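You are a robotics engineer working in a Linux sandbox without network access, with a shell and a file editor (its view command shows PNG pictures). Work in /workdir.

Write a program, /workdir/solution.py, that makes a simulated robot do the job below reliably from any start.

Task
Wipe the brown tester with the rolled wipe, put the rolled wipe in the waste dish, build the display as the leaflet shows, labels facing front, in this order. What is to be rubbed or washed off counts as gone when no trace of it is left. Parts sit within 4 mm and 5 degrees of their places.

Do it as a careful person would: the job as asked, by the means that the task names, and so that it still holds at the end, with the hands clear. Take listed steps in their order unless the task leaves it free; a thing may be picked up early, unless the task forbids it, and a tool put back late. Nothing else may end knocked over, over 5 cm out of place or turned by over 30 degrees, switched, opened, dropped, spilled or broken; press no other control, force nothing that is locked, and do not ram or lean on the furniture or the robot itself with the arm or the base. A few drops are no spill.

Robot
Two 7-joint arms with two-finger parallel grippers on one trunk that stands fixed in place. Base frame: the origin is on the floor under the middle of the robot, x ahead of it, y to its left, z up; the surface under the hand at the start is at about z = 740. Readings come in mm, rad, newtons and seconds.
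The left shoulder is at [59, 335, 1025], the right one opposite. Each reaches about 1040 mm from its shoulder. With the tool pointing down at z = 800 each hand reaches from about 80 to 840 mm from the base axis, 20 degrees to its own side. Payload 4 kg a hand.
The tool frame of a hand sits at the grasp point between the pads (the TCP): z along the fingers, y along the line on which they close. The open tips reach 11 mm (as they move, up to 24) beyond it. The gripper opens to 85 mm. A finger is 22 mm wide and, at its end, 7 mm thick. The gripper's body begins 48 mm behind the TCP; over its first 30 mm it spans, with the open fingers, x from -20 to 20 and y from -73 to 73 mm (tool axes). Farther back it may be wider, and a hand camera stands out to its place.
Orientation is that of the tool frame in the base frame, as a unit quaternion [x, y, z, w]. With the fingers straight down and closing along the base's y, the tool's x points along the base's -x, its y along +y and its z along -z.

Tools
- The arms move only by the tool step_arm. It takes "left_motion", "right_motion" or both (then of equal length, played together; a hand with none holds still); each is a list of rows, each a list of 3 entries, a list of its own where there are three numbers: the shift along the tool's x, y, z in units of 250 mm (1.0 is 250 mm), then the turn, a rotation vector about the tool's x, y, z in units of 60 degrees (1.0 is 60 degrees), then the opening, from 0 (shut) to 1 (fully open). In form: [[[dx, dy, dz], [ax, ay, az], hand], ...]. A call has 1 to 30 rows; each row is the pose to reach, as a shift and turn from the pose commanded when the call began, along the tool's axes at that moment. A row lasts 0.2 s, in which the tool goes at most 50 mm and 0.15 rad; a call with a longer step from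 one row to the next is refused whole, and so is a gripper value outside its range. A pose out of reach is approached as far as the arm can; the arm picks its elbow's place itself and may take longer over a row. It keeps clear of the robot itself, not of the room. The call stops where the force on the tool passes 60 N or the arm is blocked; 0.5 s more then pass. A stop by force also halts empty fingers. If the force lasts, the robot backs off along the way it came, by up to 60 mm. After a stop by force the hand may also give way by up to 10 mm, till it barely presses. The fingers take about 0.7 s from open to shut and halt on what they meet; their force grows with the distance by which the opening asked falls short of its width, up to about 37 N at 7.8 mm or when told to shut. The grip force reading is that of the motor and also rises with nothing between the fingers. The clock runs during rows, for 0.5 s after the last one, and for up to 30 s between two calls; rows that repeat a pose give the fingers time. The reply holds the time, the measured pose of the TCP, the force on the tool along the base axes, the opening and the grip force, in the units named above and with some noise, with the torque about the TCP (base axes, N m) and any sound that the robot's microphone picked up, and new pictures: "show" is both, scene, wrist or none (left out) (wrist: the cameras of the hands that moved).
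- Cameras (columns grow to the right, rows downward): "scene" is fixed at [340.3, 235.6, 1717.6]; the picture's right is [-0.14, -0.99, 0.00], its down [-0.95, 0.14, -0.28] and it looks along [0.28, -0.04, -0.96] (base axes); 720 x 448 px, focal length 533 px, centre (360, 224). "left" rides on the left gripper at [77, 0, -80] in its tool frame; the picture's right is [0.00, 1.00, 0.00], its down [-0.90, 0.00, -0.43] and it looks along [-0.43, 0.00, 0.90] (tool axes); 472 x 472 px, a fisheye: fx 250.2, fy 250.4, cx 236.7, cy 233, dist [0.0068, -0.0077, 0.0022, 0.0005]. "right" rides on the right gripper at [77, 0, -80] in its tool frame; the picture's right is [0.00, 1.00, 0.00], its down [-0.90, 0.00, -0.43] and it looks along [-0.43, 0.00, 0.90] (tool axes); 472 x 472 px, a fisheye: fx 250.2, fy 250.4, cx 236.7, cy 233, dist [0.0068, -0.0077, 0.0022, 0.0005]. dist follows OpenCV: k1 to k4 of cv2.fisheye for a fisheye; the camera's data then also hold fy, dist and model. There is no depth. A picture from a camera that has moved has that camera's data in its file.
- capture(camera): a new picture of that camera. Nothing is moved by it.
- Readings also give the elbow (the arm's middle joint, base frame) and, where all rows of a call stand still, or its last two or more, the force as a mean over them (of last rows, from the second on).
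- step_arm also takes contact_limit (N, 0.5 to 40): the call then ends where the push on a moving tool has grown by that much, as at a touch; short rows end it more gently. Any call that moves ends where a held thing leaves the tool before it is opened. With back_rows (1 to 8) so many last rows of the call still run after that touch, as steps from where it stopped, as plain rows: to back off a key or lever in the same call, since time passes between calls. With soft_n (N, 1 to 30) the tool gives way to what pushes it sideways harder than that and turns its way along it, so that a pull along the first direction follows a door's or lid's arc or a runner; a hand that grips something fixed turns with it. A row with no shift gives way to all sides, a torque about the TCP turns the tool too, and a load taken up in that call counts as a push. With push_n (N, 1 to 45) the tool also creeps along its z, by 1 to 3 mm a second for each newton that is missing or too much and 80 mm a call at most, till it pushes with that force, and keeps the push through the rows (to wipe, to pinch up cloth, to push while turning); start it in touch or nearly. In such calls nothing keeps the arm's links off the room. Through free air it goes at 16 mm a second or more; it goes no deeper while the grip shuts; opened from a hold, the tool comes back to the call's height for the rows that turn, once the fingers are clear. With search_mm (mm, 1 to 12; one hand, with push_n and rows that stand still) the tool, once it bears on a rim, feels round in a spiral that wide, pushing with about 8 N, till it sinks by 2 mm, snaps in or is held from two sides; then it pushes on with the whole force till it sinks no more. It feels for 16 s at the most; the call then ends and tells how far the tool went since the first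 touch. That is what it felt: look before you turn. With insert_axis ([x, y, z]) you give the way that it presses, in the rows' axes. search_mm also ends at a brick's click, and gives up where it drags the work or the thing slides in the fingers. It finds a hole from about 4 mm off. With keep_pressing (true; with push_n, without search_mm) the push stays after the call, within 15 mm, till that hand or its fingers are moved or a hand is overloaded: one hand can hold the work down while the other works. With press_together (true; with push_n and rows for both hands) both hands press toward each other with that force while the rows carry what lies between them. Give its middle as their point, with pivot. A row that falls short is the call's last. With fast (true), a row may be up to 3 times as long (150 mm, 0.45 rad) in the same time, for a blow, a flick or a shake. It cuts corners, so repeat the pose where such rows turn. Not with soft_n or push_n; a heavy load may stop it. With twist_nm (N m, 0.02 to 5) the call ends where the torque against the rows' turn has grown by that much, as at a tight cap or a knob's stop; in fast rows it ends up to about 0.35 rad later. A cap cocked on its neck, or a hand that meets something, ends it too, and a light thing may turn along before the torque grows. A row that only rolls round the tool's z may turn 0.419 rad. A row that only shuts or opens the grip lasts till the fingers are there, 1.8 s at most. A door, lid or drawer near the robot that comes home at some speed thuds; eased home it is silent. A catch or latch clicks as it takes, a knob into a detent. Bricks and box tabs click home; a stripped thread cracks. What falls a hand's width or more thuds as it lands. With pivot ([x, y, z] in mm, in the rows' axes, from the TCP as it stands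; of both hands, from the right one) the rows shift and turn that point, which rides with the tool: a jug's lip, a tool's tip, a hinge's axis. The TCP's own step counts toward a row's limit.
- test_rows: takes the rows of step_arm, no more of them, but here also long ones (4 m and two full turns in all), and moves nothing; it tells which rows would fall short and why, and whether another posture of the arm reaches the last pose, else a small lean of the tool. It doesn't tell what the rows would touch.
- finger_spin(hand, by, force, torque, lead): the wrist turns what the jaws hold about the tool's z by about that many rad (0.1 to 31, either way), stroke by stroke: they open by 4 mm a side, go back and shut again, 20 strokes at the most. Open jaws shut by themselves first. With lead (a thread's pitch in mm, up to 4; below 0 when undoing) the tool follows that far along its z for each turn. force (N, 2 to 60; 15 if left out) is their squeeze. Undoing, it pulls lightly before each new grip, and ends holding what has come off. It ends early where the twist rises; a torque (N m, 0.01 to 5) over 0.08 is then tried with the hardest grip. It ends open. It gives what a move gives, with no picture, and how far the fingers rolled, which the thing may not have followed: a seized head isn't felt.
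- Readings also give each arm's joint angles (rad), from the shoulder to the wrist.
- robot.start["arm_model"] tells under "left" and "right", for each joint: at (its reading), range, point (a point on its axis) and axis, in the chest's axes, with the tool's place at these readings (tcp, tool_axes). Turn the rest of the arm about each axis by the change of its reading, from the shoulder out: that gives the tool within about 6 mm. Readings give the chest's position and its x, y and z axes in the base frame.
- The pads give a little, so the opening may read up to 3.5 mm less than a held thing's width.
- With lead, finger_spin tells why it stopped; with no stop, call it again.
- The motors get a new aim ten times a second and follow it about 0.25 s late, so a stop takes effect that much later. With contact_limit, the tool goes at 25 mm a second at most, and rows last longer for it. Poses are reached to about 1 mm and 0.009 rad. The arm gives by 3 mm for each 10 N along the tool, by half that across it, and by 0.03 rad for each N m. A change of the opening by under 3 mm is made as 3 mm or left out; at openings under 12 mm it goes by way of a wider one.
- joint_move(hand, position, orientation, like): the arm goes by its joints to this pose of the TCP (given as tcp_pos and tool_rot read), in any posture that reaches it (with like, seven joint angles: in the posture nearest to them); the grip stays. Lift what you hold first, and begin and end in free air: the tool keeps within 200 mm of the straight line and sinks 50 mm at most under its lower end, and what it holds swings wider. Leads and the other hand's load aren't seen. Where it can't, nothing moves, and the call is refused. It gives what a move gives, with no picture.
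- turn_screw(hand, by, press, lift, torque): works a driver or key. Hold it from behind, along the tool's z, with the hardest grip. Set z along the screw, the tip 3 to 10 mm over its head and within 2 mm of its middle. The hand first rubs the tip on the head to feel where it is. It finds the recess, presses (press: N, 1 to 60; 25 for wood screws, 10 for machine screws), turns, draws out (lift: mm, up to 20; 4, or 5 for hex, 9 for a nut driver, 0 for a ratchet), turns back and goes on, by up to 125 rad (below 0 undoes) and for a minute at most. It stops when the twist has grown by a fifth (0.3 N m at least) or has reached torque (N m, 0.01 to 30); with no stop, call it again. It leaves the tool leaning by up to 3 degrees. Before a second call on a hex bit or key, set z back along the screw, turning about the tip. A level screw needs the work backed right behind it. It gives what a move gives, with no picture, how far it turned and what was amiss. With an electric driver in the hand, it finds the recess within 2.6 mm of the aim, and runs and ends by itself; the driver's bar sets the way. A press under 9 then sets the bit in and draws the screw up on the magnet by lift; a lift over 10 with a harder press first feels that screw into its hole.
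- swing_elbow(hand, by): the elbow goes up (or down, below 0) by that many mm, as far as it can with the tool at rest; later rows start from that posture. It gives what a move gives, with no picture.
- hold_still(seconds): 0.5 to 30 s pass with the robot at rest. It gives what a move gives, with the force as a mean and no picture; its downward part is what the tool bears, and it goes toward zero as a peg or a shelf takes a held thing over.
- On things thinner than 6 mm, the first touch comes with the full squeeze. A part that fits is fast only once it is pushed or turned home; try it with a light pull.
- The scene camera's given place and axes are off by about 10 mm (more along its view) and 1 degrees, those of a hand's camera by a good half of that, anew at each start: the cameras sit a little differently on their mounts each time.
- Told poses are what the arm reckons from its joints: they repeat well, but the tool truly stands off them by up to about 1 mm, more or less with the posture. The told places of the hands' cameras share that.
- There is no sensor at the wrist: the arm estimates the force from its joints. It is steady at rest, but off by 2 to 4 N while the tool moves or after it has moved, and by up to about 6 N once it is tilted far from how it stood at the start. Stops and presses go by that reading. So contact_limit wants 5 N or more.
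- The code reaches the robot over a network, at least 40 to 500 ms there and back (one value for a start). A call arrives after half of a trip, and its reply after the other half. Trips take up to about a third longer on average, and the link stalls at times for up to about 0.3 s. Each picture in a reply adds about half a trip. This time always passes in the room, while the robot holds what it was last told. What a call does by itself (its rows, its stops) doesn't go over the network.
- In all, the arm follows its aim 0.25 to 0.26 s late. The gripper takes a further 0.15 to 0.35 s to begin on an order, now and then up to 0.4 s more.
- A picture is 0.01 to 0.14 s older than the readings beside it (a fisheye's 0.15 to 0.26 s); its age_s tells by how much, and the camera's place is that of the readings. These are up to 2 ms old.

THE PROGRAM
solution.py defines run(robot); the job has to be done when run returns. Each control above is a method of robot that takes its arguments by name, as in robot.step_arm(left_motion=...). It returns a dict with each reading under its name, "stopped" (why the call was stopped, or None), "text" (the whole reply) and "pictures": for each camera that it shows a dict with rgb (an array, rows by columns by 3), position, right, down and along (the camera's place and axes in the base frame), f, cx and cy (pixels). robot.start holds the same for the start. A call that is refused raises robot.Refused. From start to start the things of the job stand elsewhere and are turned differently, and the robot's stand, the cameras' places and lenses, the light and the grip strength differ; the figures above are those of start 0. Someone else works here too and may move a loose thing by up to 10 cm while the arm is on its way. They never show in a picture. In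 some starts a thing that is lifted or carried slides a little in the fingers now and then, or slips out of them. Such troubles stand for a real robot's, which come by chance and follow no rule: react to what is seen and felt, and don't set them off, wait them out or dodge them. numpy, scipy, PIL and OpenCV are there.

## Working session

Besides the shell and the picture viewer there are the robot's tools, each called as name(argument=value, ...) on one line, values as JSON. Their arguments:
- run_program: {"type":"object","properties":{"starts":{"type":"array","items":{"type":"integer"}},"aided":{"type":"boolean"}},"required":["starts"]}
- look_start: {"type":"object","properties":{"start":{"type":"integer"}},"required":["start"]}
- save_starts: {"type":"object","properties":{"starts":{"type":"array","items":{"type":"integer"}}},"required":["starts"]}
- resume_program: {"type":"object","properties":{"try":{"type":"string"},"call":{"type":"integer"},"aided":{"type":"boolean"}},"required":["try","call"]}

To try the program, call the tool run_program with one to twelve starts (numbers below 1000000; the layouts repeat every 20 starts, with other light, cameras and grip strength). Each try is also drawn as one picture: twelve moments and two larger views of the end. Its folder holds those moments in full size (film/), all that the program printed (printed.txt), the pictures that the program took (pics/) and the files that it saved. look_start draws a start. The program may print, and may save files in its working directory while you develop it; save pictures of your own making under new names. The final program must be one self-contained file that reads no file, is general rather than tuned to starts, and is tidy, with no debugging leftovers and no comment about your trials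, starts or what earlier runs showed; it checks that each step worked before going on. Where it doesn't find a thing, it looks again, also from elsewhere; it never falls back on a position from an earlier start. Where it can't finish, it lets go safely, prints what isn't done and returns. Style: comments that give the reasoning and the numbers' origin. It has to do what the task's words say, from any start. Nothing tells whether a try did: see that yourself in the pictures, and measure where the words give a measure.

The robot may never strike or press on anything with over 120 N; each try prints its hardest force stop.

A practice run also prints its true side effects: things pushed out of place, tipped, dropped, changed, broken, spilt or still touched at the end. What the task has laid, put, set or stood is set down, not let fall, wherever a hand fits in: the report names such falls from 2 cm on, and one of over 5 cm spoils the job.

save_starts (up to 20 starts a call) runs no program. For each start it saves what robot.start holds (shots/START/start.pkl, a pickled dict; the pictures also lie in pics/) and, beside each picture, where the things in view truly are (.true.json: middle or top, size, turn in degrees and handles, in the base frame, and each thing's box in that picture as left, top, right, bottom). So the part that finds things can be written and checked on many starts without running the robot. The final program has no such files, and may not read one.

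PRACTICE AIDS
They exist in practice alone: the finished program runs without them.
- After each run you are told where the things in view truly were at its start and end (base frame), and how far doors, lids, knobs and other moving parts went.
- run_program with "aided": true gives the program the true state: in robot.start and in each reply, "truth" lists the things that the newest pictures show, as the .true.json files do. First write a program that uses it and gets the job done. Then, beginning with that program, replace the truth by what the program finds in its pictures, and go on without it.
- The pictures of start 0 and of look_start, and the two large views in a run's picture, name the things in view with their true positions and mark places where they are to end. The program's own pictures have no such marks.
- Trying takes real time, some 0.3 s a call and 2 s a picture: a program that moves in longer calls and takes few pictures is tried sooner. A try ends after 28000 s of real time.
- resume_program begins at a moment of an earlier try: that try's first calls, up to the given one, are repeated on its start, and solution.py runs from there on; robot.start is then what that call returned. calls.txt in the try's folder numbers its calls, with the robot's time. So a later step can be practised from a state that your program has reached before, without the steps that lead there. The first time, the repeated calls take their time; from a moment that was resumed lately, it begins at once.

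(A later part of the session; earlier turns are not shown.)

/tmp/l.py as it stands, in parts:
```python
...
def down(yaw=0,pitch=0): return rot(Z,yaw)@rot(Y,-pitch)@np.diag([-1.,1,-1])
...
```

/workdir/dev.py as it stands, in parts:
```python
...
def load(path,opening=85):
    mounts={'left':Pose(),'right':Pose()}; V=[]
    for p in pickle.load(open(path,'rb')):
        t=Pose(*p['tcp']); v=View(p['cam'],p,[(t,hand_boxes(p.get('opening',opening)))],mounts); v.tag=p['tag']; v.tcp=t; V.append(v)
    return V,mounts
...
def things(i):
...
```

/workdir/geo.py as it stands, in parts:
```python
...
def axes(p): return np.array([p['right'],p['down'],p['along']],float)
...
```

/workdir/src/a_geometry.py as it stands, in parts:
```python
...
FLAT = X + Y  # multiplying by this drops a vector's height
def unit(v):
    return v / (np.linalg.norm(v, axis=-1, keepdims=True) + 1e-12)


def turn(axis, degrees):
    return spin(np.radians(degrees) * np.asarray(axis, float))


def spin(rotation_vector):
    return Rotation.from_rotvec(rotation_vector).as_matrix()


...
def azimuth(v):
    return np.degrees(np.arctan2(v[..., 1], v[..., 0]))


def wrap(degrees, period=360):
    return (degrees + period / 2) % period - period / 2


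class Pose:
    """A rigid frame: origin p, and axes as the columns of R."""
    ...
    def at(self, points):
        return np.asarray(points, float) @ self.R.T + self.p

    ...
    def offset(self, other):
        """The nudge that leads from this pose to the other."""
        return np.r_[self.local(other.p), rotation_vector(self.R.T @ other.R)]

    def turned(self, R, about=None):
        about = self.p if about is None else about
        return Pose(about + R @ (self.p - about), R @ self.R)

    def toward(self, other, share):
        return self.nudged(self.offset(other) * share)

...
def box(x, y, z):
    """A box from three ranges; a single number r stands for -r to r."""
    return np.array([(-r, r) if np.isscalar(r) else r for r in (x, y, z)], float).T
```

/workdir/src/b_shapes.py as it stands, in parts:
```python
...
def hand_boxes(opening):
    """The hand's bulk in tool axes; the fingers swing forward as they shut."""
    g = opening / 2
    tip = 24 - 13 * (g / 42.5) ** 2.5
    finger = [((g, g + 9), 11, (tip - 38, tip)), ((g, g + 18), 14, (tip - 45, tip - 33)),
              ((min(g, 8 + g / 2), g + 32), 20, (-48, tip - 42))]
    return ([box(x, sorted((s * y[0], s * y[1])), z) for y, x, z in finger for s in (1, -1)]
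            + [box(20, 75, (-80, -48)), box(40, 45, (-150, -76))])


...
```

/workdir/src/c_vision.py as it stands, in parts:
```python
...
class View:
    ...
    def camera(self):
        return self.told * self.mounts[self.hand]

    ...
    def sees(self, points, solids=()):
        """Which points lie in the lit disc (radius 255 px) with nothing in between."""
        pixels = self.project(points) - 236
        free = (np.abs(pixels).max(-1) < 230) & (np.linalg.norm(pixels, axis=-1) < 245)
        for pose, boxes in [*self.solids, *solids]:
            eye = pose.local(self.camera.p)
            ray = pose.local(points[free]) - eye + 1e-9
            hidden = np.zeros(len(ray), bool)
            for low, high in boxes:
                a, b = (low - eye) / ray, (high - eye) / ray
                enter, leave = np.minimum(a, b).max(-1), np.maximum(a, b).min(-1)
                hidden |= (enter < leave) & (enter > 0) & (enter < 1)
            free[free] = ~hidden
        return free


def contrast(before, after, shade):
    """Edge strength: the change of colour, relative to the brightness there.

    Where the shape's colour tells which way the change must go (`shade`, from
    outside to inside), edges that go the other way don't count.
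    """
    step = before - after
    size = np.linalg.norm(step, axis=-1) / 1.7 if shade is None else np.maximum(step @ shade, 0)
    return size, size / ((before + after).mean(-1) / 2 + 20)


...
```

```bash
cd /workdir
python3 - <<'E'
s=open('/workdir/src/c_vision.py').read()
old=s[s.index("        for pose, boxes in [*self.solids, *solids]:"):s.index("def contrast")]
s=s.replace(old,'''        free[free] = in_sight(self.camera.p, points[free], [*self.solids, *solids])
        return free


''')
open('/workdir/src/c_vision.py','w').write(s)
s=open('/workdir/src/a_geometry.py').read()
s+='''

def in_sight(eye, points, solids):
    """Which points no solid hides from the eye. A solid is a pose with its boxes."""
    free = np.ones(len(points), bool)
    for pose, boxes in solids:
        origin = pose.local(eye)
        ray = pose.local(points) - origin + 1e-9
        for low, high in boxes:
            a, b = (low - origin) / ray, (high - origin) / ray
            enter, leave = np.minimum(a, b).max(-1), np.maximum(a, b).min(-1)
            free &= (enter > leave) | (enter < 0) | (enter > 1)
    return free


def skin_points(boxes, spacing=15):
    """Points all over the boxes' faces."""
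    parts = []
    for low, high in boxes:
        ticks = [np.linspace(a, b, int((b - a) / spacing + 0.7) + 1 + (b - a < 5)) for a, b in zip(low, high)]
        grid = np.stack(np.meshgrid(*ticks), -1).reshape(-1, 3)
        parts.append(grid[((grid == low) | (grid == high)).any(1)])
    return np.concatenate(parts)


def clearance(poses, points, solids, enough=40):
    """For each pose, how near the points that ride on it come to any solid."""
    cloud = np.stack([pose.at(points) for pose in poses])
    gaps = np.full(len(poses), float(enough))
    for pose, boxes in solids:
        corners = pose.at(skin_points([(np.min(boxes, (0, 1)), np.max(boxes, (0, 1)))], 1e6 ** 0.5))
        near = ((cloud > corners.min(0) - enough) & (cloud < corners.max(0) + enough)).all(-1)
        local = pose.local(cloud[near])
        for low, high in boxes:
            distance = np.linalg.norm(local - np.clip(local, low, high), axis=1)
            np.minimum.at(gaps, near.nonzero()[0], distance)
    return gaps
'''
s=s.replace("ticks = [np.linspace(a, b, int((b - a) / spacing + 0.7) + 1 + (b - a < 5)) for a, b in zip(low, high)]","ticks = [np.linspace(a, b, max(round((b - a) / spacing), 1) + 1) for a, b in zip(low, high)]").replace("1e6 ** 0.5","np.inf")
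open('/workdir/src/a_geometry.py','w').write(s)
s=open('/workdir/src/b_shapes.py').read()
s=s.replace('''            + [box(20, 75, (-80, -48)), box(40, 45, (-150, -76))])''','''            + [box(20, 64 + g / 4, (-80, -48)), box(40, 42, (-150, -76))])


# Behind the palm: the wrist, the hand camera with its bracket, and the arm's own camera.
WRIST_BOXES = [box(46, 46, (-350, -150)), box((40, 99), 22, (-120, -66)), box((40, 85), 45, (-190, -140))]''')
open('/workdir/src/b_shapes.py','w').write(s)
E
cat > src/d_motion.py <<'E'


# ---------------------------------------------------------------------------
# Motion. Link lengths, shoulders and joint limits are those of arm_model.
# ---------------------------------------------------------------------------

UPPER_ARM, FOREARM, HAND_LENGTH = 420.8, 314.4, 309.5
FULL_STRETCH = UPPER_ARM + FOREARM - 6
JOINT_LIMITS = np.array([3.054, 2.199, 3.054, 2.53, 3.054, 2.042, 3.054])
CAMERA_AT = np.array([77.0, 0, -80])
DOWN = np.diag([1.0, -1, -1])  # fingers down, camera on the +x side
TABLE, TRAY = 740, 748  # the tray and the parts' board are 8 mm thick


class Trouble(Exception):
    """A step went wrong in a way that another try may mend."""


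class Thing:
    """Something on the table. `spread` is how freely it stands (see Fit)."""

    def __init__(self, name, shape, pose, spread):
        self.name, self.shape, self.pose, self.spread = name, shape, pose, spread


class Arm:
    """One arm. All poses are in a frame common to both: as told, plus `bias`."""

    def __init__(self, name, readings):
        self.name, self.side = name, 1 if name == "left" else -1
        self.shoulder = np.array([60, 335.4 * self.side, 1024.7])
        self.bias = np.zeros(3)
        self.load = self.hold = None  # the thing in the fingers, and its pose in tool axes
        self.read(readings)
        self.aim, self.opening = self.pose, 85

    def read(self, reply):
        def own(reading):
            return np.array(reply[f"{self.name}_{reading}"], float)

        self.pose = Pose(own("tcp_pos") + self.bias, Rotation.from_quat(own("tool_rot")).as_matrix())
        self.joints, self.force, self.gap = own("joint angles"), own("ft_force"), own("opening")
        if self.load:
            self.load.pose = self.pose * self.hold

    def bulk(self):
        """Points on the hand and on its load, in tool axes."""
        points = [skin_points(hand_boxes(max(self.opening, self.gap * bool(self.load)))), skin_points(WRIST_BOXES, 25)]
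        if self.load:
            points.append(self.hold.at(skin_points(self.load.shape.boxes)))
        return np.concatenate(points)

    def outward(self, point):
        return unit((point - self.shoulder) * FLAT)

    def leaning(self, point, camera_turn, lean):
        """Fingers down at a point, with the wrist leaning back toward the shoulder."""
        outward = self.outward(point)
        return turn(np.cross(outward, Z), lean) @ turn(Z, azimuth(outward) + camera_turn) @ DOWN

    def stretch(self, pose):
        return np.linalg.norm(pose.p - HAND_LENGTH * pose.R[:, 2] - self.shoulder)

    def within_reach(self, pose):
        """The pose, leaned back about its TCP as far as the arm's length asks."""
        for _ in range(30):
            excess = self.stretch(pose) - FULL_STRETCH
            if excess < 0.3:
                break
            pose = pose.turned(turn(unit(np.cross(self.shoulder - pose.p, pose.R[:, 2])), excess / 5.4))
        return pose

    def postures(self, poses, flipped=False, swivel=33):
        """Joint angles for each pose. The robot holds its elbow about 33 degrees outward."""
        R = np.array([pose.R for pose in poses])
        reach = np.array([pose.p for pose in poses]) - HAND_LENGTH * R[:, :, 2] - self.shoulder
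        length, ahead = np.linalg.norm(reach, axis=1, keepdims=True), unit(reach)
        up = unit(Z - ahead[:, 2:] * ahead)
        out = np.cos(np.radians(swivel)) * up + self.side * np.sin(np.radians(swivel)) * np.cross(up, ahead)
        cosine = np.minimum((UPPER_ARM ** 2 - FOREARM ** 2 + length ** 2) / (2 * length * UPPER_ARM), 0.9999)
        upper = cosine * ahead + np.sqrt(1 - cosine ** 2) * out
        fore = unit(reach - UPPER_ARM * upper)
        hinge = unit(np.cross(upper, fore))

        def euler(M, sign):
            return [np.arctan2(sign * M[:, 1, 2], sign * M[:, 0, 2]), sign * np.arccos(np.clip(M[:, 2, 2], -1, 1)),
                    np.arctan2(sign * M[:, 2, 1], -sign * M[:, 2, 0])]

        shoulder = euler(np.stack([np.cross(hinge, upper), hinge, upper], 2), 1)
        wrist = euler(np.stack([np.cross(hinge, fore), hinge, fore], 1) @ R * (-1, -1, 1), -1 if flipped else 1)
        angles = np.stack([*shoulder, np.arccos((upper * fore).sum(1)), *wrist], 1)
        return angles * ((-1, 1, 1, 1, 1, 1, 1) if self.side > 0 else (1, 1, -1, 1, -1, 1, -1))

    def strain(self, poses, flipped=False):
        """0 for an easy pose, growing toward the joints' ends, infinite beyond them."""
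        angles = self.postures(poses, flipped)
        room = np.column_stack([JOINT_LIMITS[3:] - np.abs(angles[:, 3:]), np.abs(angles[:, 5])])
        stretch = np.array([self.stretch(pose) for pose in poses])
        cost = (np.maximum(1 - room / (0.3, 0.8, 0.3, 0.8, 0.5), 0) ** 2).sum(1)
        cost += np.maximum(1 - (FULL_STRETCH - stretch) / 30, 0) ** 2
        return np.where((room > (0.05, 0.25, 0.05, 0.25, 0.15)).all(1) & (stretch < FULL_STRETCH + 0.5), cost, np.inf)


def straight(start, end, step=25, angle=0.14):
    """Rows from one pose to another; a row may go 50 mm and 0.15 rad at most."""
    d = start.offset(end)
    count = int(max(np.linalg.norm(d[:3]) / step, np.linalg.norm(d[3:]) / angle)) + 1
    return [start.toward(end, (k + 1) / count) for k in range(count)]


def chain(poses, step=25):
    return [row for a, b in zip(poses, poses[1:]) for row in straight(a, b, step)]


def lean_and_yaw(R):
    """Splits an orientation into the lean from straight down and the turn about the fingers."""
    lean = unit(np.cross(R[:, 2], Z)) * np.arccos(np.clip(-R[2, 2], -1, 1))
    return lean, azimuth((spin(lean).T @ R)[:, 0])


def routes(arm, start, goal):
    """Ways from start to goal, shortest first: up, perhaps back toward the robot, across, down."""
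    (lean_a, yaw_a), (lean_b, yaw_b) = lean_and_yaw(start.R), lean_and_yaw(goal.R)
    # The last joint can't pass the place where the camera faces the shoulder.
    roll = np.degrees(arm.postures([goal])[0, 6] - arm.postures([start])[0, 6]) * arm.side
    plans = [[start.p, start.p, goal.p, goal.p]]
    for height in max(start.p[2], goal.p[2]) + np.array([0, 35, 70, 110, 150, 200]):
        a, b = start.p * FLAT + height * Z, goal.p * FLAT + height * Z
        for back_a, back_b in ((0, 0), (70, 0), (0, 70), (70, 70), (160, 160)):
            plans.append([start.p, a - back_a * X, b - back_b * X, goal.p])
    for first, a, b, last in sorted(plans, key=lambda plan: np.linalg.norm(np.diff(plan, axis=0), axis=1).sum()):
        sweep = roll * ROLL_SIGN[arm.side] + wrap(yaw_b - yaw_a - roll * ROLL_SIGN[arm.side])
        count = int(max(np.linalg.norm(b - a) / 25, (abs(sweep) + np.degrees(np.linalg.norm(lean_b - lean_a))) / 8)) + 1
        across = [Pose(a + (b - a) * k, spin(lean_a + (lean_b - lean_a) * k) @ turn(Z, yaw_a + sweep * k) @ DOWN)
                  for k in np.linspace(0, 1, count + 1)]
        rows = [start, *straight(start, across[0]), *across[1:], *straight(across[-1], goal)]
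        yield chain([arm.within_reach(row) for row in rows], 45)


ROLL_SIGN = {1: -1, -1: -1}


class Mover:
    """Moves the arms among the things that are known so far."""

    def __init__(self, robot):
        self.robot = robot
        self.left, self.right = self.arms = Arm("left", robot.start), Arm("right", robot.start)
        self.things = {}
        # The table with its trays, and the leaflet, which leans away from x = 835 on.
        self.room = [box((460, 1300), 1000, (0, TABLE)), box((830, 900), 1000, (0, 790)),
                     box((890, 1300), 1000, (0, 950))]

    def other(self, arm):
        return self.right if arm is self.left else self.left

    def solids(self, arm=None, skip=()):
        """The things, and the hand other than `arm`, as solids."""
        found = [(thing.pose, thing.shape.boxes) for thing in self.things.values() if thing not in skip]
        if arm:
            other = self.other(arm)
            found.append((other.pose, hand_boxes(other.gap) + WRIST_BOXES))
        return found

    def gaps(self, arm, poses, skip=()):
        return clearance(poses, arm.bulk(), [(Pose(), self.room), *self.solids(arm, [arm.load, *skip])])

    def call(self, control, **arguments):
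        reply = getattr(self.robot, control)(**arguments)
        for arm in self.arms:
            arm.read(reply)
        return reply

    def play(self, paths, **options):
        """Plays rows of poses, one list for each arm. Returns whether a touch ended them."""
        count = max(map(len, paths.values()))
        paths = {arm: path + path[-1:] * (count - len(path)) for arm, path in paths.items()}
        done = 0
        while done < count:
            offsets = {arm: np.array([arm.aim.offset(row) for row in path[done:done + 30]])
                       for arm, path in paths.items()}
            # A call's turn is kept under half a circle, where a rotation vector would flip.
            size = min(np.cumprod(np.linalg.norm(d[:, 3:], axis=1) < 2.9).sum() for d in offsets.values())
            motions = {f"{arm.name}_motion": [[(d[:3] / 250).tolist(), (d[3:] / np.radians(60)).tolist(),
                                               float(arm.opening / 85)] for d in rows[:size]]
                       for arm, rows in offsets.items()}
            reply = self.call("step_arm", **motions, **options)
            done += size
            for arm, path in paths.items():
                arm.aim = path[done - 1]
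                short = np.abs(arm.aim.offset(arm.pose)) > (8, 8, 8, 0.1, 0.1, 0.1)
                if reply["stopped"] or short.any():
                    arm.aim = arm.pose
                if short.any() and not reply["stopped"] and not options:
                    raise Trouble(f"the {arm.name} arm fell short of its aim")
            if reply["stopped"]:
                if "as was asked" in reply["stopped"]:
                    return True
                raise Trouble(reply["stopped"])
        return False

    def move(self, arm, pose, step=25, **options):
        return self.play({arm: straight(arm.aim, pose, step) + [pose]}, **options)

    def set_opening(self, arm, opening):
        arm.opening = opening
        self.play({arm: [arm.aim]})

    def settle(self, arm, pose, step=25):
        """Goes to a pose and works off the mm or so by which the arm misses it."""
        for _ in range(4):
            self.move(arm, pose, step)
            arm.aim = arm.pose
            miss = np.linalg.norm(arm.pose.at([0, 0, 100]) - pose.at([0, 0, 100]))
            if max(miss, np.linalg.norm(arm.pose.p - pose.p)) < 0.4:
                break

    def route(self, arm, goal):
        """The shortest way that keeps 25 mm from everything, or else the roomiest."""
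        ends = self.gaps(arm, [arm.aim, goal])
        best, least = None, np.inf
        for rows in routes(arm, arm.aim, goal):
            strain = arm.strain(rows)
            if np.isinf(strain[np.isfinite(strain).argmax():]).any():
                continue
            gaps = self.gaps(arm, rows)
            from_ends = np.linalg.norm([[row.p - end.p for end in (arm.aim, goal)] for row in rows], axis=2)
            wanted = np.minimum((ends + 0.12 * from_ends).min(1), 25)
            lack = np.maximum(wanted - gaps, 0) / np.maximum(wanted, 4)
            cost = lack.max() + 0.1 * lack.sum()
            if lack.max() < 0.65 and cost < least:
                best, least = rows, cost
            if least < 0.1:
                break
        if best is None:
            raise Trouble(f"the {arm.name} arm has no free way to {goal.p.round()}")
        return best

    def travel(self, arm, goal):
        self.play({arm: self.route(arm, goal) + [goal]})

    def park(self, arm):
        """Out of the other arm's way, high over the table's front corner."""
        point = np.array([400, 480 * arm.side, 1020.0])
        if np.linalg.norm(arm.aim.p - point) > 30:
            self.travel(arm, Pose(point, arm.leaning(point, 60 * arm.side, 0)))
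E
sed -i 's/\[a-c\]_/[a-d]_/' dev.py
cat > t12.py <<'E'
from dev import *
import kin
class R: start=pickle.load(open('shots/8/start.pkl','rb'))
m=Mover(R)
for a in m.arms:
    print(a.joints,a.postures([a.pose]),a.strain([a.pose]))
    print(a.postures([a.pose.turned(turn(Z,20))])[0,6]-a.postures([a.pose])[0,6], len(a.bulk()))
    p=Pose([760,-a.side*50,1000],DOWN); q=a.within_reach(p); print(a.stretch(p),a.stretch(q),q.R[:,2])
    l,y=lean_and_yaw(q.R); print(np.abs(spin(l)@turn(Z,y)@DOWN-q.R).max())
for i in (0,5,9,14,18):
    R.start=pickle.load(open(f'shots/{i}/start.pkl','rb'))
    for a in Mover(R).arms: print(a.joints,a.postures([a.pose])[0])
E
python3 t12.py
```

```text
[-0.08  0.56 -0.73  1.38  0.37  1.33  2.48] [[-0.18  0.61 -0.96  1.39  0.5   1.39  2.36]] [0.02]
-0.3490658503988664 636
848.3184543554383 729.1998081886311 [ 0.33 -0.18 -0.92]
8.308354004782359e-13
[-0.82  0.65 -1.54  1.6   0.65  1.53  2.4 ] [[-0.8   0.45 -1.31  1.62  0.44  1.41  2.59]] [0.18]
0.3490658503988655 636
848.3184543554383 729.1998081886311 [ 0.33  0.18 -0.92]
8.308354004782359e-13
[-0.19  0.36 -0.5   1.58  0.18  1.25  2.8 ] [-0.55  0.51 -1.15  1.6   0.48  1.35  2.49]
[ 0.1   0.35 -0.58  1.34  0.19  1.5   2.48] [-0.18  0.47 -1.13  1.35  0.43  1.58  2.24]
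[-0.7   0.41  0.33  1.44 -0.13  1.31 -2.1 ] [-1.52  0.56 -1.03  1.44  0.48  1.4  -2.66]
[-0.3   0.42  0.44  1.39 -0.18  1.37 -2.4 ] [-1.16  0.56 -1.02  1.39  0.47  1.45 -2.98]
[-0.7   0.08  0.11  1.61 -0.01  1.45 -2.33] [-1.95  0.37 -1.6   1.62  0.37  1.54 -2.81]
[ 0.01  0.55 -0.64  1.29  0.33  1.4   2.51] [-0.12  0.61 -0.94  1.3   0.49  1.46  2.37]
[-0.28  0.52 -0.92  1.37  0.41  1.44  2.51] [-0.33  0.54 -1.05  1.39  0.46  1.47  2.44]
[-0.95  0.43 -0.12  1.44  0.05  1.27 -2.31] [-1.46  0.58 -1.01  1.46  0.49  1.38 -2.72]
[ 0.04  0.58 -0.64  1.3   0.34  1.36  2.48] [-0.09  0.64 -0.92  1.31  0.5   1.43  2.34]
[-0.81  0.41  0.1   1.44 -0.04  1.29 -2.23] [-1.47  0.57 -1.02  1.45  0.49  1.39 -2.71]
```

```bash
cd /workdir; ls; ls src runs; cat src/a_geometry.py src/b_shapes.py
```

```text
ba.py
crop.py
dev.py
exp.py
exp_wipe.py
fake.py
geo.py
kin.py
lib0.py
lib1.py
mos.py
pics
runs
shots
solution.py
src
start0
t1.py
t10.py
t11.py
t12.py
t2.py
t3.py
t4.py
t5.py
t6.py
t7.py
t8.py
t9.py
tr.py
v
runs:
002_start5
003_start0
004_start0
005_start0
006_start0
007_start0
008_start0
010_start0
010_start20
010_start40
010_start60
011_start0
011_start20
011_start40
011_start60
013_start0
013_start100
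013_start120
013_start140
013_start20
013_start40
013_start60
013_start80
014_start0
014_start100
014_start120
014_start140
014_start20
014_start40
014_start60
014_start80
015_start40
016_start1
016_start10
016_start2
016_start3
016_start4
016_start5
016_start6
016_start7
016_start8
016_start9

src:
a_geometry.py
b_shapes.py
c_vision.py
d_motion.py
import cv2
import numpy as np
from scipy import ndimage
from scipy.optimize import least_squares
from scipy.spatial.transform import Rotation

# ---------------------------------------------------------------------------
# Geometry. Lengths are in mm, angles in degrees unless named otherwise.
# ---------------------------------------------------------------------------

X, Y, Z = np.eye(3)
FLAT = X + Y  # multiplying by this drops a vector's height


def unit(v):
    return v / (np.linalg.norm(v, axis=-1, keepdims=True) + 1e-12)


def turn(axis, degrees):
    return spin(np.radians(degrees) * np.asarray(axis, float))


def spin(rotation_vector):
    return Rotation.from_rotvec(rotation_vector).as_matrix()


def rotation_vector(matrix):
    return Rotation.from_matrix(matrix).as_rotvec()


def azimuth(v):
    return np.degrees(np.arctan2(v[..., 1], v[..., 0]))


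def wrap(degrees, period=360):
    return (degrees + period / 2) % period - period / 2


class Pose:
    """A rigid frame: origin p, and axes as the columns of R."""

    def __init__(self, p=(0, 0, 0), R=np.eye(3)):
        self.p, self.R = np.array(p, float), R

    def __mul__(self, other):
        return Pose(self.at(other.p), self.R @ other.R)

    def __add__(self, shift):
        return Pose(self.p + shift, self.R)

    def inverse(self):
        return Pose(-self.p @ self.R, self.R.T)

    def at(self, points):
        return np.asarray(points, float) @ self.R.T + self.p

    def local(self, points):
        return (np.asarray(points, float) - self.p) @ self.R

    def nudged(self, d):
        """Shifted by d[:3] and turned by d[3:] (rad), both in its own axes."""
        return self * Pose(d[:3], spin(d[3:]))

    def offset(self, other):
        """The nudge that leads from this pose to the other."""
        return np.r_[self.local(other.p), rotation_vector(self.R.T @ other.R)]

    def turned(self, R, about=None):
        about = self.p if about is None else about
        return Pose(about + R @ (self.p - about), R @ self.R)

    def toward(self, other, share):
        return self.nudged(self.offset(other) * share)

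    @property
    def yaw(self):
        return azimuth(self.R[:, 0])

    @property
    def tilt(self):
        return np.degrees(np.arccos(np.clip(self.R[2, 2], -1, 1)))


def standing(x, y, z, yaw):
    return Pose((x, y, z), turn(Z, yaw))


def box(x, y, z):
    """A box from three ranges; a single number r stands for -r to r."""
    return np.array([(-r, r) if np.isscalar(r) else r for r in (x, y, z)], float).T


def in_sight(eye, points, solids):
    """Which points no solid hides from the eye. A solid is a pose with its boxes."""
    free = np.ones(len(points), bool)
    for pose, boxes in solids:
        origin = pose.local(eye)
        ray = pose.local(points) - origin + 1e-9
        for low, high in boxes:
            a, b = (low - origin) / ray, (high - origin) / ray
            enter, leave = np.minimum(a, b).max(-1), np.maximum(a, b).min(-1)
            free &= (enter > leave) | (enter < 0) | (enter > 1)
    return free


def skin_points(boxes, spacing=15):
    """Points all over the boxes' faces."""
    parts = []
    for low, high in boxes:
        ticks = [np.linspace(a, b, max(round((b - a) / spacing), 1) + 1) for a, b in zip(low, high)]
        grid = np.stack(np.meshgrid(*ticks), -1).reshape(-1, 3)
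        parts.append(grid[((grid == low) | (grid == high)).any(1)])
    return np.concatenate(parts)


def clearance(poses, points, solids, enough=40):
    """For each pose, how near the points that ride on it come to any solid."""
    cloud = np.stack([pose.at(points) for pose in poses])
    gaps = np.full(len(poses), float(enough))
    for pose, boxes in solids:
        corners = pose.at(skin_points([(np.min(boxes, (0, 1)), np.max(boxes, (0, 1)))], np.inf))
        near = ((cloud > corners.min(0) - enough) & (cloud < corners.max(0) + enough)).all(-1)
        local = pose.local(cloud[near])
        for low, high in boxes:
            distance = np.linalg.norm(local - np.clip(local, low, high), axis=1)
            np.minimum.at(gaps, near.nonzero()[0], distance)
    return gaps


# ---------------------------------------------------------------------------
# The shapes of the things, measured in calibrated pictures. Each has its
# origin under its middle, z up, its width along x and its front toward -y.
# ---------------------------------------------------------------------------

def along_loop(corners, spacing):
    """Points, tangents and outward normals along an anticlockwise polygon."""
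    parts = []
    for a, b in zip(corners, np.roll(corners, -1, 0)):
        count = int(np.linalg.norm(b - a) / spacing + 0.4)
        tangent = unit(b - a)
        parts += [(a + (b - a) * (k + 0.5) / count, tangent, tangent[::-1] * (1, -1)) for k in range(count)]
    return np.array(parts).transpose(1, 0, 2)


def rim(x, y, z, width, depth, corner=0, hole=False, spacing=5):
    """The straight sides of a level rectangle, less its rounded corners."""
    half = np.array([width, depth]) / 2
    points, tangents, outward = along_loop(half * [(-1, -1), (1, -1), (1, 1), (-1, 1)], spacing)
    straight = np.abs(points * tangents).sum(1) < np.abs(tangents) @ half - corner
    flat = np.stack([points + (x, y), tangents, -outward if hole else outward])[:, straight]
    edges = np.pad(flat, ((0, 0), (0, 0), (0, 1)))
    edges[0, :, 2] = z
    return edges


class Rims:
    """A thing that is known by the rims of its level faces."""

    def __init__(self, rims, boxes, shade, hiders=()):
        self.edges, self.boxes, self.shade, self.hiders = np.concatenate(rims, 1), boxes, shade, hiders

    def outline(self, eye):
        return self.edges

    def level_edges(self):
        return self.edges[0, ::2], self.edges[2, ::2]


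class Plate:
    """A flat part, from its outline (x, z) and its thickness."""

    def __init__(self, corners, thickness, boxes, shade):
        self.thickness, self.boxes, self.shade, self.hiders = thickness, boxes, shade, ()
        edges = np.insert(along_loop(np.array(corners, float), 4), 1, 0, axis=2)
        self.edges = edges[:, edges[0, :, 2] > 1]  # holders and slots hide the lower edge

    def outline(self, eye):
        """An edge is on the outline where the eye sees just one of its two faces."""
        points, tangents, outward = self.edges
        parts = []
        for face in (Y, -Y):
            edge = points + face * self.thickness / 2
            shows = ((eye - edge) @ face > 0) != (((eye - edge) * outward).sum(1) > 0)
            parts.append(np.stack([edge, tangents, outward + face])[:, shows])
        return np.concatenate(parts, 1)

    def level_edges(self):
        top = self.edges[0, self.edges[2, :, 2] > 0.99][::2]
        sides = np.repeat([Y, -Y], len(top), 0)
        return np.tile(top, (2, 1)) + sides * self.thickness / 2, sides


class Oval:
    """A bottle: rows of height, half width and half depth of its oval sections."""

    def __init__(self, rows, squareness, boxes, shade=None):
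        self.rows, self.power, self.boxes, self.shade, self.hiders = np.array(rows, float), squareness, boxes, shade, ()
        self.height = self.rows[-1, 0]
        levels = np.unique(np.r_[self.rows[:, 0], np.arange(2, self.height, 3)])
        self.skin = self.surface(levels[:, None], np.arange(0, 360, 7.5))
        around = np.roll(self.skin, -1, 1) - np.roll(self.skin, 1, 1)
        self.normals = unit(np.cross(around, np.gradient(self.skin, axis=0)))
        self.normals[0], self.normals[-1] = -Z, Z

    def halves(self, z):
        return [np.interp(z, self.rows[:, 0], self.rows[:, k]) for k in (1, 2)]

    def surface(self, z, degrees):
        (a, b), c, s = self.halves(z), np.cos(np.radians(degrees)), np.sin(np.radians(degrees))
        radius = (np.abs(c) ** self.power + np.abs(s) ** self.power) ** (-1 / self.power)
        return np.stack(np.broadcast_arrays(a * radius * c, b * radius * s, z), -1)

    def outline(self, eye):
        """The outline runs where the skin turns away from the eye."""
        facing = (unit(eye - self.skin) * self.normals).sum(-1)
        grid = np.concatenate([self.skin, self.normals, facing[..., None]], -1)
        pairs = np.concatenate([np.stack([grid, np.roll(grid, 1, 1)]).reshape(2, -1, 7),
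                                np.stack([grid[:-1], grid[1:]]).reshape(2, -1, 7)], 1)
        a, b = pairs[:, pairs[0, :, 6] * pairs[1, :, 6] < 0]
        crossing = a + (b - a) * (a[:, 6] / (a[:, 6] - b[:, 6]))[:, None]
        points, normals = crossing[:, :3], crossing[:, 3:6]
        ahead = points[:, None] + unit(eye - points)[:, None] * np.arange(4, 130, 5)[:, None]
        width, depth = self.halves(ahead[..., 2])
        inside = np.abs(ahead[..., 0] / width) ** self.power + np.abs(ahead[..., 1] / depth) ** self.power < 0.9
        clear = ~(inside & (ahead[..., 2] > 0) & (ahead[..., 2] < self.height)).any(1)
        return np.stack([points, unit(np.cross(normals, eye - points)), normals])[:, clear]

    def level_edges(self):
        ring = self.surface(self.height - 4, np.arange(0, 360, 10))
        return ring, np.cross(np.roll(ring, -1, 0) - np.roll(ring, 1, 0), Z)


def hand_boxes(opening):
    """The hand's bulk in tool axes; the fingers swing forward as they shut."""
    g = opening / 2
    tip = 24 - 13 * (g / 42.5) ** 2.5
    finger = [((g, g + 9), 11, (tip - 38, tip)), ((g, g + 18), 14, (tip - 45, tip - 33)),
              ((min(g, 8 + g / 2), g + 32), 20, (-48, tip - 42))]
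    return ([box(x, sorted((s * y[0], s * y[1])), z) for y, x, z in finger for s in (1, -1)]
            + [box(20, 64 + g / 4, (-80, -48)), box(40, 42, (-150, -76))])


# Behind the palm: the wrist, the hand camera with its bracket, and the arm's own camera.
WRIST_BOXES = [box(46, 46, (-350, -150)), box((40, 99), 22, (-120, -66)), box((40, 85), 45, (-190, -140))]


DECK, STEP = 21, 46  # heights of the base's deck and of its back row's step
SLOT_X = 108
POCKETS = {"pink": (-64, 24), "teal": (0, 24), "orange": (64, 24), "brown": (-45, -24), "grey": (45, -24)}
RED, GREEN, BLUE = np.eye(3)

# The base's lit wood is redder than the table and than its own shaded hollows.
BASE = Rims([rim(0, 0, DECK, 248, 144, 5), rim(0, 24, STEP, 196.2, 46, 5)]
            + [rim(s * SLOT_X, 0, DECK, 7.1, 126, 1, True, 4) for s in (1, -1)]
            + [rim(x, y, *((STEP, 55.6, 38.5) if y > 0 else (DECK, 64.2, 40.3)), 6, True) for x, y in POCKETS.values()],
            [box(124, 72, (0, DECK)), box(98, (1, 47), (0, STEP))], RED,
            hiders=[box(97.5, (1.5, 46.5), (0, STEP - 0.5))])

TALL = Oval([(0, 22, 14.2), (4, 24.3, 16.1), (20, 24.8, 16.6), (75, 24.9, 16.3), (88, 23.4, 15.5), (100, 19.9, 13.4),
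             (110, 16.6, 11.2), (118, 15.2, 10), (134, 14.4, 9.6), (141, 14.1, 9.5), (144, 12.8, 8.2)], 2.5,
            [box(25, 16.5, (0, 100)), box(20, 13.5, (100, 116)), box(15, 11, (116, 144))])
SHORT = Oval([(0, 26.6, 15.6), (4, 28.8, 16.8), (20, 28.9, 16.4), (35, 28, 15.7), (50, 26.4, 14.8), (63, 25.2, 14.2),
              (75, 26.4, 15), (85, 27.5, 16), (100, 27, 15.4), (108, 25.7, 14.9), (113, 22.2, 12.2), (116, 12, 6)], 2.5,
             [box(29, 17, (0, 116))])
CHEEK = Plate([(-62, 0), (62, 0), (62, 125), (34.5, 125), (-30, 45), (-62, 45)], 6,
              [box((-62, -30), 3, (0, 45)), box((-30, 2), 3, (0, 85)), box((2, 62), 3, (0, 125))], None)
HEADER = Plate([(-122, 0), (122, 0), (122, 115), (-122, 115)], 4, [box(122, 2, (0, 115))], -RED)
RAIL = Plate([(-122, 0), (122, 0), (122, 32), (-122, 32)], 4, [box(122, 2, (0, 32))], -RED)
DISH = Rims([rim(0, 0, 26.5, 159, 68.5, 12)], [box(80, 35, (0, 28))], None)
WIPE = Rims([rim(0, 0, 10, 105, 25, 0, spacing=3)], [box(53, 14, (0, 20))], BLUE)
```

```bash
cd /workdir; cat src/c_vision.py
```

```text
# ---------------------------------------------------------------------------
# Vision: known shapes are fitted to the edges in the hand cameras' pictures.
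# ---------------------------------------------------------------------------

class View:
    """One picture of a hand camera. `mounts` holds each camera's correction."""

    def __init__(self, hand, picture, solids, mounts):
        self.hand, self.lens, self.solids, self.mounts = hand, picture, solids, mounts
        self.image = cv2.GaussianBlur(picture["rgb"].astype(np.float32), (0, 0), 0.7)
        axes = np.array([picture[k] for k in ("right", "down", "along")], float).T
        self.told = Pose(picture["position"], Rotation.from_matrix(axes).as_matrix())

    @property
    def camera(self):
        return self.told * self.mounts[self.hand]

    def project(self, points):
        """OpenCV's fisheye model."""
        c, lens = self.camera.local(points), self.lens
        radius = np.hypot(c[..., 0], c[..., 1]) + 1e-9
        angle = np.arctan2(radius, c[..., 2])
        bent = angle * np.polyval([*lens["dist"][::-1], 1], np.minimum(angle, 1.3) ** 2)
        return c[..., :2] * (bent / radius)[..., None] * (lens["f"], lens["fy"]) + (lens["cx"], lens["cy"])

    def colours(self, pixels):
        flat = pixels.reshape(len(pixels), -1, 2).astype(np.float32)
        seen = cv2.remap(self.image, flat, None, cv2.INTER_LINEAR, borderMode=cv2.BORDER_REPLICATE)
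        return seen.reshape(*pixels.shape[:-1], 3)

    def sees(self, points, solids=()):
        """Which points lie in the lit disc (radius 255 px) with nothing in between."""
        pixels = self.project(points) - 236
        free = (np.abs(pixels).max(-1) < 230) & (np.linalg.norm(pixels, axis=-1) < 245)
        free[free] = in_sight(self.camera.p, points[free], [*self.solids, *solids])
        return free


def contrast(before, after, shade):
    """Edge strength: the change of colour, relative to the brightness there.

    Where the shape's colour tells which way the change must go (`shade`, from
    outside to inside), edges that go the other way don't count.
    """
    step = before - after
    size = np.linalg.norm(step, axis=-1) / 1.7 if shade is None else np.maximum(step @ shade, 0)
    return size, size / ((before + after).mean(-1) / 2 + 20)


def edge_offsets(view, pixels, normals, shade, window):
    """Distance in px to the likeliest edge along each normal, and its credit (0 to 1)."""
    steps = np.arange(-2 * window - 2, 2 * window + 2.1, 0.5)
    along = normals[:, ::-1] * (1, -1)
    grid = (pixels[:, None, None] + steps[:, None, None] * normals[:, None, None]
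            + np.array([-1.5, 0, 1.5])[:, None] * along[:, None, None])
    line = view.colours(grid).mean(2)
    size, strength = contrast(line[:, :-2], line[:, 2:], shade)
    left, middle, right = size[:, :-2], size[:, 1:-1], size[:, 2:]
    place = steps[2:-2] + 0.25 * (right - left) / np.maximum(2 * middle - left - right, 1e-3)
    # Grain gives strengths of about 0.015, faint real edges about 0.05.
    credit = strength[:, 1:-1] ** 2 / (strength[:, 1:-1] ** 2 + 0.05 ** 2)
    credit *= (middle >= left) & (middle > right)
    best = (credit * np.exp(-0.5 * np.minimum(place / window, 9) ** 2)).argmax(1)
    rows = np.arange(len(best))
    return place[rows, best], credit[rows, best]


def measure(shape, pose, view, solids, window):
    """For each visible outline point: its edge's offset, credit and slope by the pose."""
    points, tangents, outward = shape.outline(pose.local(view.camera.p))
    seen = view.sees(pose.at(points), [*solids, (pose, shape.hiders)])
    if not seen.any():
        return np.zeros(0), np.zeros(0), np.zeros((0, 6))
    points, tangents, outward = points[seen], tangents[seen], outward[seen]
    pixels = view.project(pose.at(points))
    slopes = (view.project(pose.at(points[:, None] + 0.1 * np.eye(3))) - pixels[:, None]) / 0.1
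    normals = unit(np.einsum("ni,nij->nj", tangents, slopes))[:, ::-1] * (1, -1)
    pull = np.einsum("nij,nj->ni", slopes, normals)
    sign = np.where((pull * outward).sum(1) < 0, -1, 1)[:, None]
    offsets, credit = edge_offsets(view, pixels, normals * sign, shape.shade, window)
    return offsets, credit, np.hstack([pull, np.cross(points, pull)]) * sign


class Fit:
    """A shape's pose, refined on the pictures' edges within a given spread.

    `spread` is how far each of the six coordinates may differ from the guess
    (mm, then degrees; about the shape's own axes). `support` is the share of
    the visible outline that lies on an edge, `count` the number of its points.
    """

    def __init__(self, shape, guess, views, spread, solids=(), windows=(4, 3, 2, 1.5, 1, 1)):
        prior = np.diag(np.r_[spread[:3], np.radians(spread[3:])] ** -2.0)
        self.pose = guess
        for window in windows:
            found = [measure(shape, self.pose, view, solids, window) for view in views]
            offsets, credit, slopes = (np.concatenate(part) for part in zip(*found))
            step = np.zeros(6)
            for _ in range(4):
                misses = offsets - slopes @ step
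                weights = credit / (1 + (2 * misses / window) ** 2) / window ** 2
                self.information = slopes.T @ (slopes * weights[:, None])
                step = np.linalg.solve(self.information + prior,
                                       slopes.T @ (weights * offsets) - prior @ guess.offset(self.pose))
            self.pose = self.pose.nudged(step)
        self.count = len(offsets)
        self.support = (credit * np.exp(-0.5 * misses ** 2)).sum() / max(self.count, 1)


def search(shape, views, centre, reach, yaws, keep, solids=(), cell=2.0):
    """The `keep` best upright poses within `reach` (x, y) of centre, with their scores.

    The pictures are laid onto the planes of the shape's level edges. There an
    edge looks the same from everywhere, so the evidence of all pictures can be
    added up and the shape's edges slid over it.
    """
    points, outward = shape.level_edges()
    rim = int(np.linalg.norm(points[:, :2], axis=1).max() / cell) + 2
    nx, ny = (int(r / cell) for r in reach)
    xs, ys = (c + cell * np.arange(-n - rim, n + rim + 1) for c, n in zip(centre, (nx, ny)))
    bins = 24
    evidence = {}
    for height in np.unique(points[:, 2]):
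        plane = np.stack(np.broadcast_arrays(xs[:, None], ys, centre[2] + height), -1)
        total, looks = np.zeros((bins, len(xs), len(ys)), np.float32), 1.0
        for view in views:
            seen = view.sees(plane[::4, ::4], solids).repeat(4, 0).repeat(4, 1)[:len(xs), :len(ys)]
            if seen.any():
                laid = cv2.GaussianBlur(view.colours(view.project(plane)), (0, 0), 0.6)
                gx, gy = (np.gradient(laid, axis=k) / (laid.mean(-1, keepdims=True) + 20) for k in (0, 1))
                mix = np.eye(3) / 1.7 if shape.shade is None else -np.array([shape.shade]).T
                gx, gy = (gx @ mix).astype(np.float32), (gy @ mix).astype(np.float32)
                energy = (gx ** 2 + gy ** 2).sum(-1) + 1e-9
                credit = seen * energy / (energy + 0.05 ** 2)
                for k, a in enumerate(np.arange(bins) * 2 * np.pi / bins):
                    part = gx * np.float32(np.cos(a)) + gy * np.float32(np.sin(a))
                    part = part if shape.shade is None else np.maximum(part, 0)
                    total[k] += credit * (((part ** 2).sum(-1) / energy) ** 4 - 0.15)
                looks = looks + seen
        evidence[height] = total / np.float32(looks)
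    scores = np.zeros((len(yaws), 2 * nx + 1, 2 * ny + 1), np.float32)
    for score, yaw in zip(scores, yaws):
        cells = np.round(points @ turn(Z, yaw).T / cell).astype(int) + rim
        facing = np.round((azimuth(outward) + yaw) * bins / 360).astype(int) % bins
        for (i, j, _), k, height in zip(cells, facing, points[:, 2]):
            score += evidence[height][k, i:i + 2 * nx + 1, j:j + 2 * ny + 1]
    best = scores.max(0) / len(points)
    peaks = np.argwhere(best == ndimage.maximum_filter(best, int(20 / cell) | 1))
    peaks = sorted(map(tuple, peaks), key=lambda ij: -best[ij])[:keep]
    return [(standing(xs[i + rim], ys[j + rim], centre[2], yaws[scores[:, i, j].argmax()]), best[i, j])
            for i, j in peaks]


def calibrate(views, guess):
    """How one camera sits on its hand, and where that arm sees the base.

    Each picture of the base tells where the camera was relative to it. With
    the hand turned several ways, only one mount makes all of them agree.
    """
    sightings = []
    for view in views:
        start = search(BASE, [view], guess.p, (26, 26), guess.yaw + np.arange(-4, 5), 1)[0][0]
        fit = Fit(BASE, start, [view], (10, 10, 10, 2, 2, 2))
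        if fit.count > 350 and fit.support > 0.6:
            # The arm's own reckoning is off by some tenths of a mm with each posture.
            noise = np.linalg.inv(fit.information) + np.diag([0.2, 0.2, 0.2, 0.0005, 0.0005, 0.0005]) ** 2
            sightings.append((view.told, view.camera.inverse() * fit.pose, np.linalg.inv(np.linalg.cholesky(noise))))

    def unpack(d):
        return Pose().nudged(d[:6]), guess.nudged(np.r_[d[6:8], 0, 0, 0, d[8]])

    def misses(d):
        mount, base = unpack(d)
        errors = [weight @ base.offset(told * mount * seen) for told, seen, weight in sightings]
        return np.concatenate([*errors, d[:6] / [8, 8, 8, 0.02, 0.02, 0.02], d[6:] / 100])

    solved = least_squares(misses, np.zeros(9), loss="soft_l1", f_scale=2, x_scale="jac")
    return *unpack(solved.x), len(sightings)


def skin_colour(shape, pose, view, heights, angles, solids):
    """The mean colour of a patch of a bottle, and how well the picture shows it (0 to 1)."""
    z, a = np.array(heights, float)[:, None], np.array(angles, float)
    points = shape.surface(z, a)
    normals = unit(np.cross(shape.surface(z, a + 1) - points, points - shape.surface(z - 1, a)))
    eye = pose.local(view.camera.p) - points
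    facing = (unit(eye) * normals).sum(-1) * view.sees(pose.at(points), solids)
    sharpness = np.clip(facing * 250 / np.linalg.norm(eye, axis=-1), 0, 1) * (facing > 0.2)
    weights = sharpness[..., None] + 1e-9
    return (view.colours(view.project(pose.at(points))) * weights).sum((0, 1)) / weights.sum(), sharpness.mean()
```

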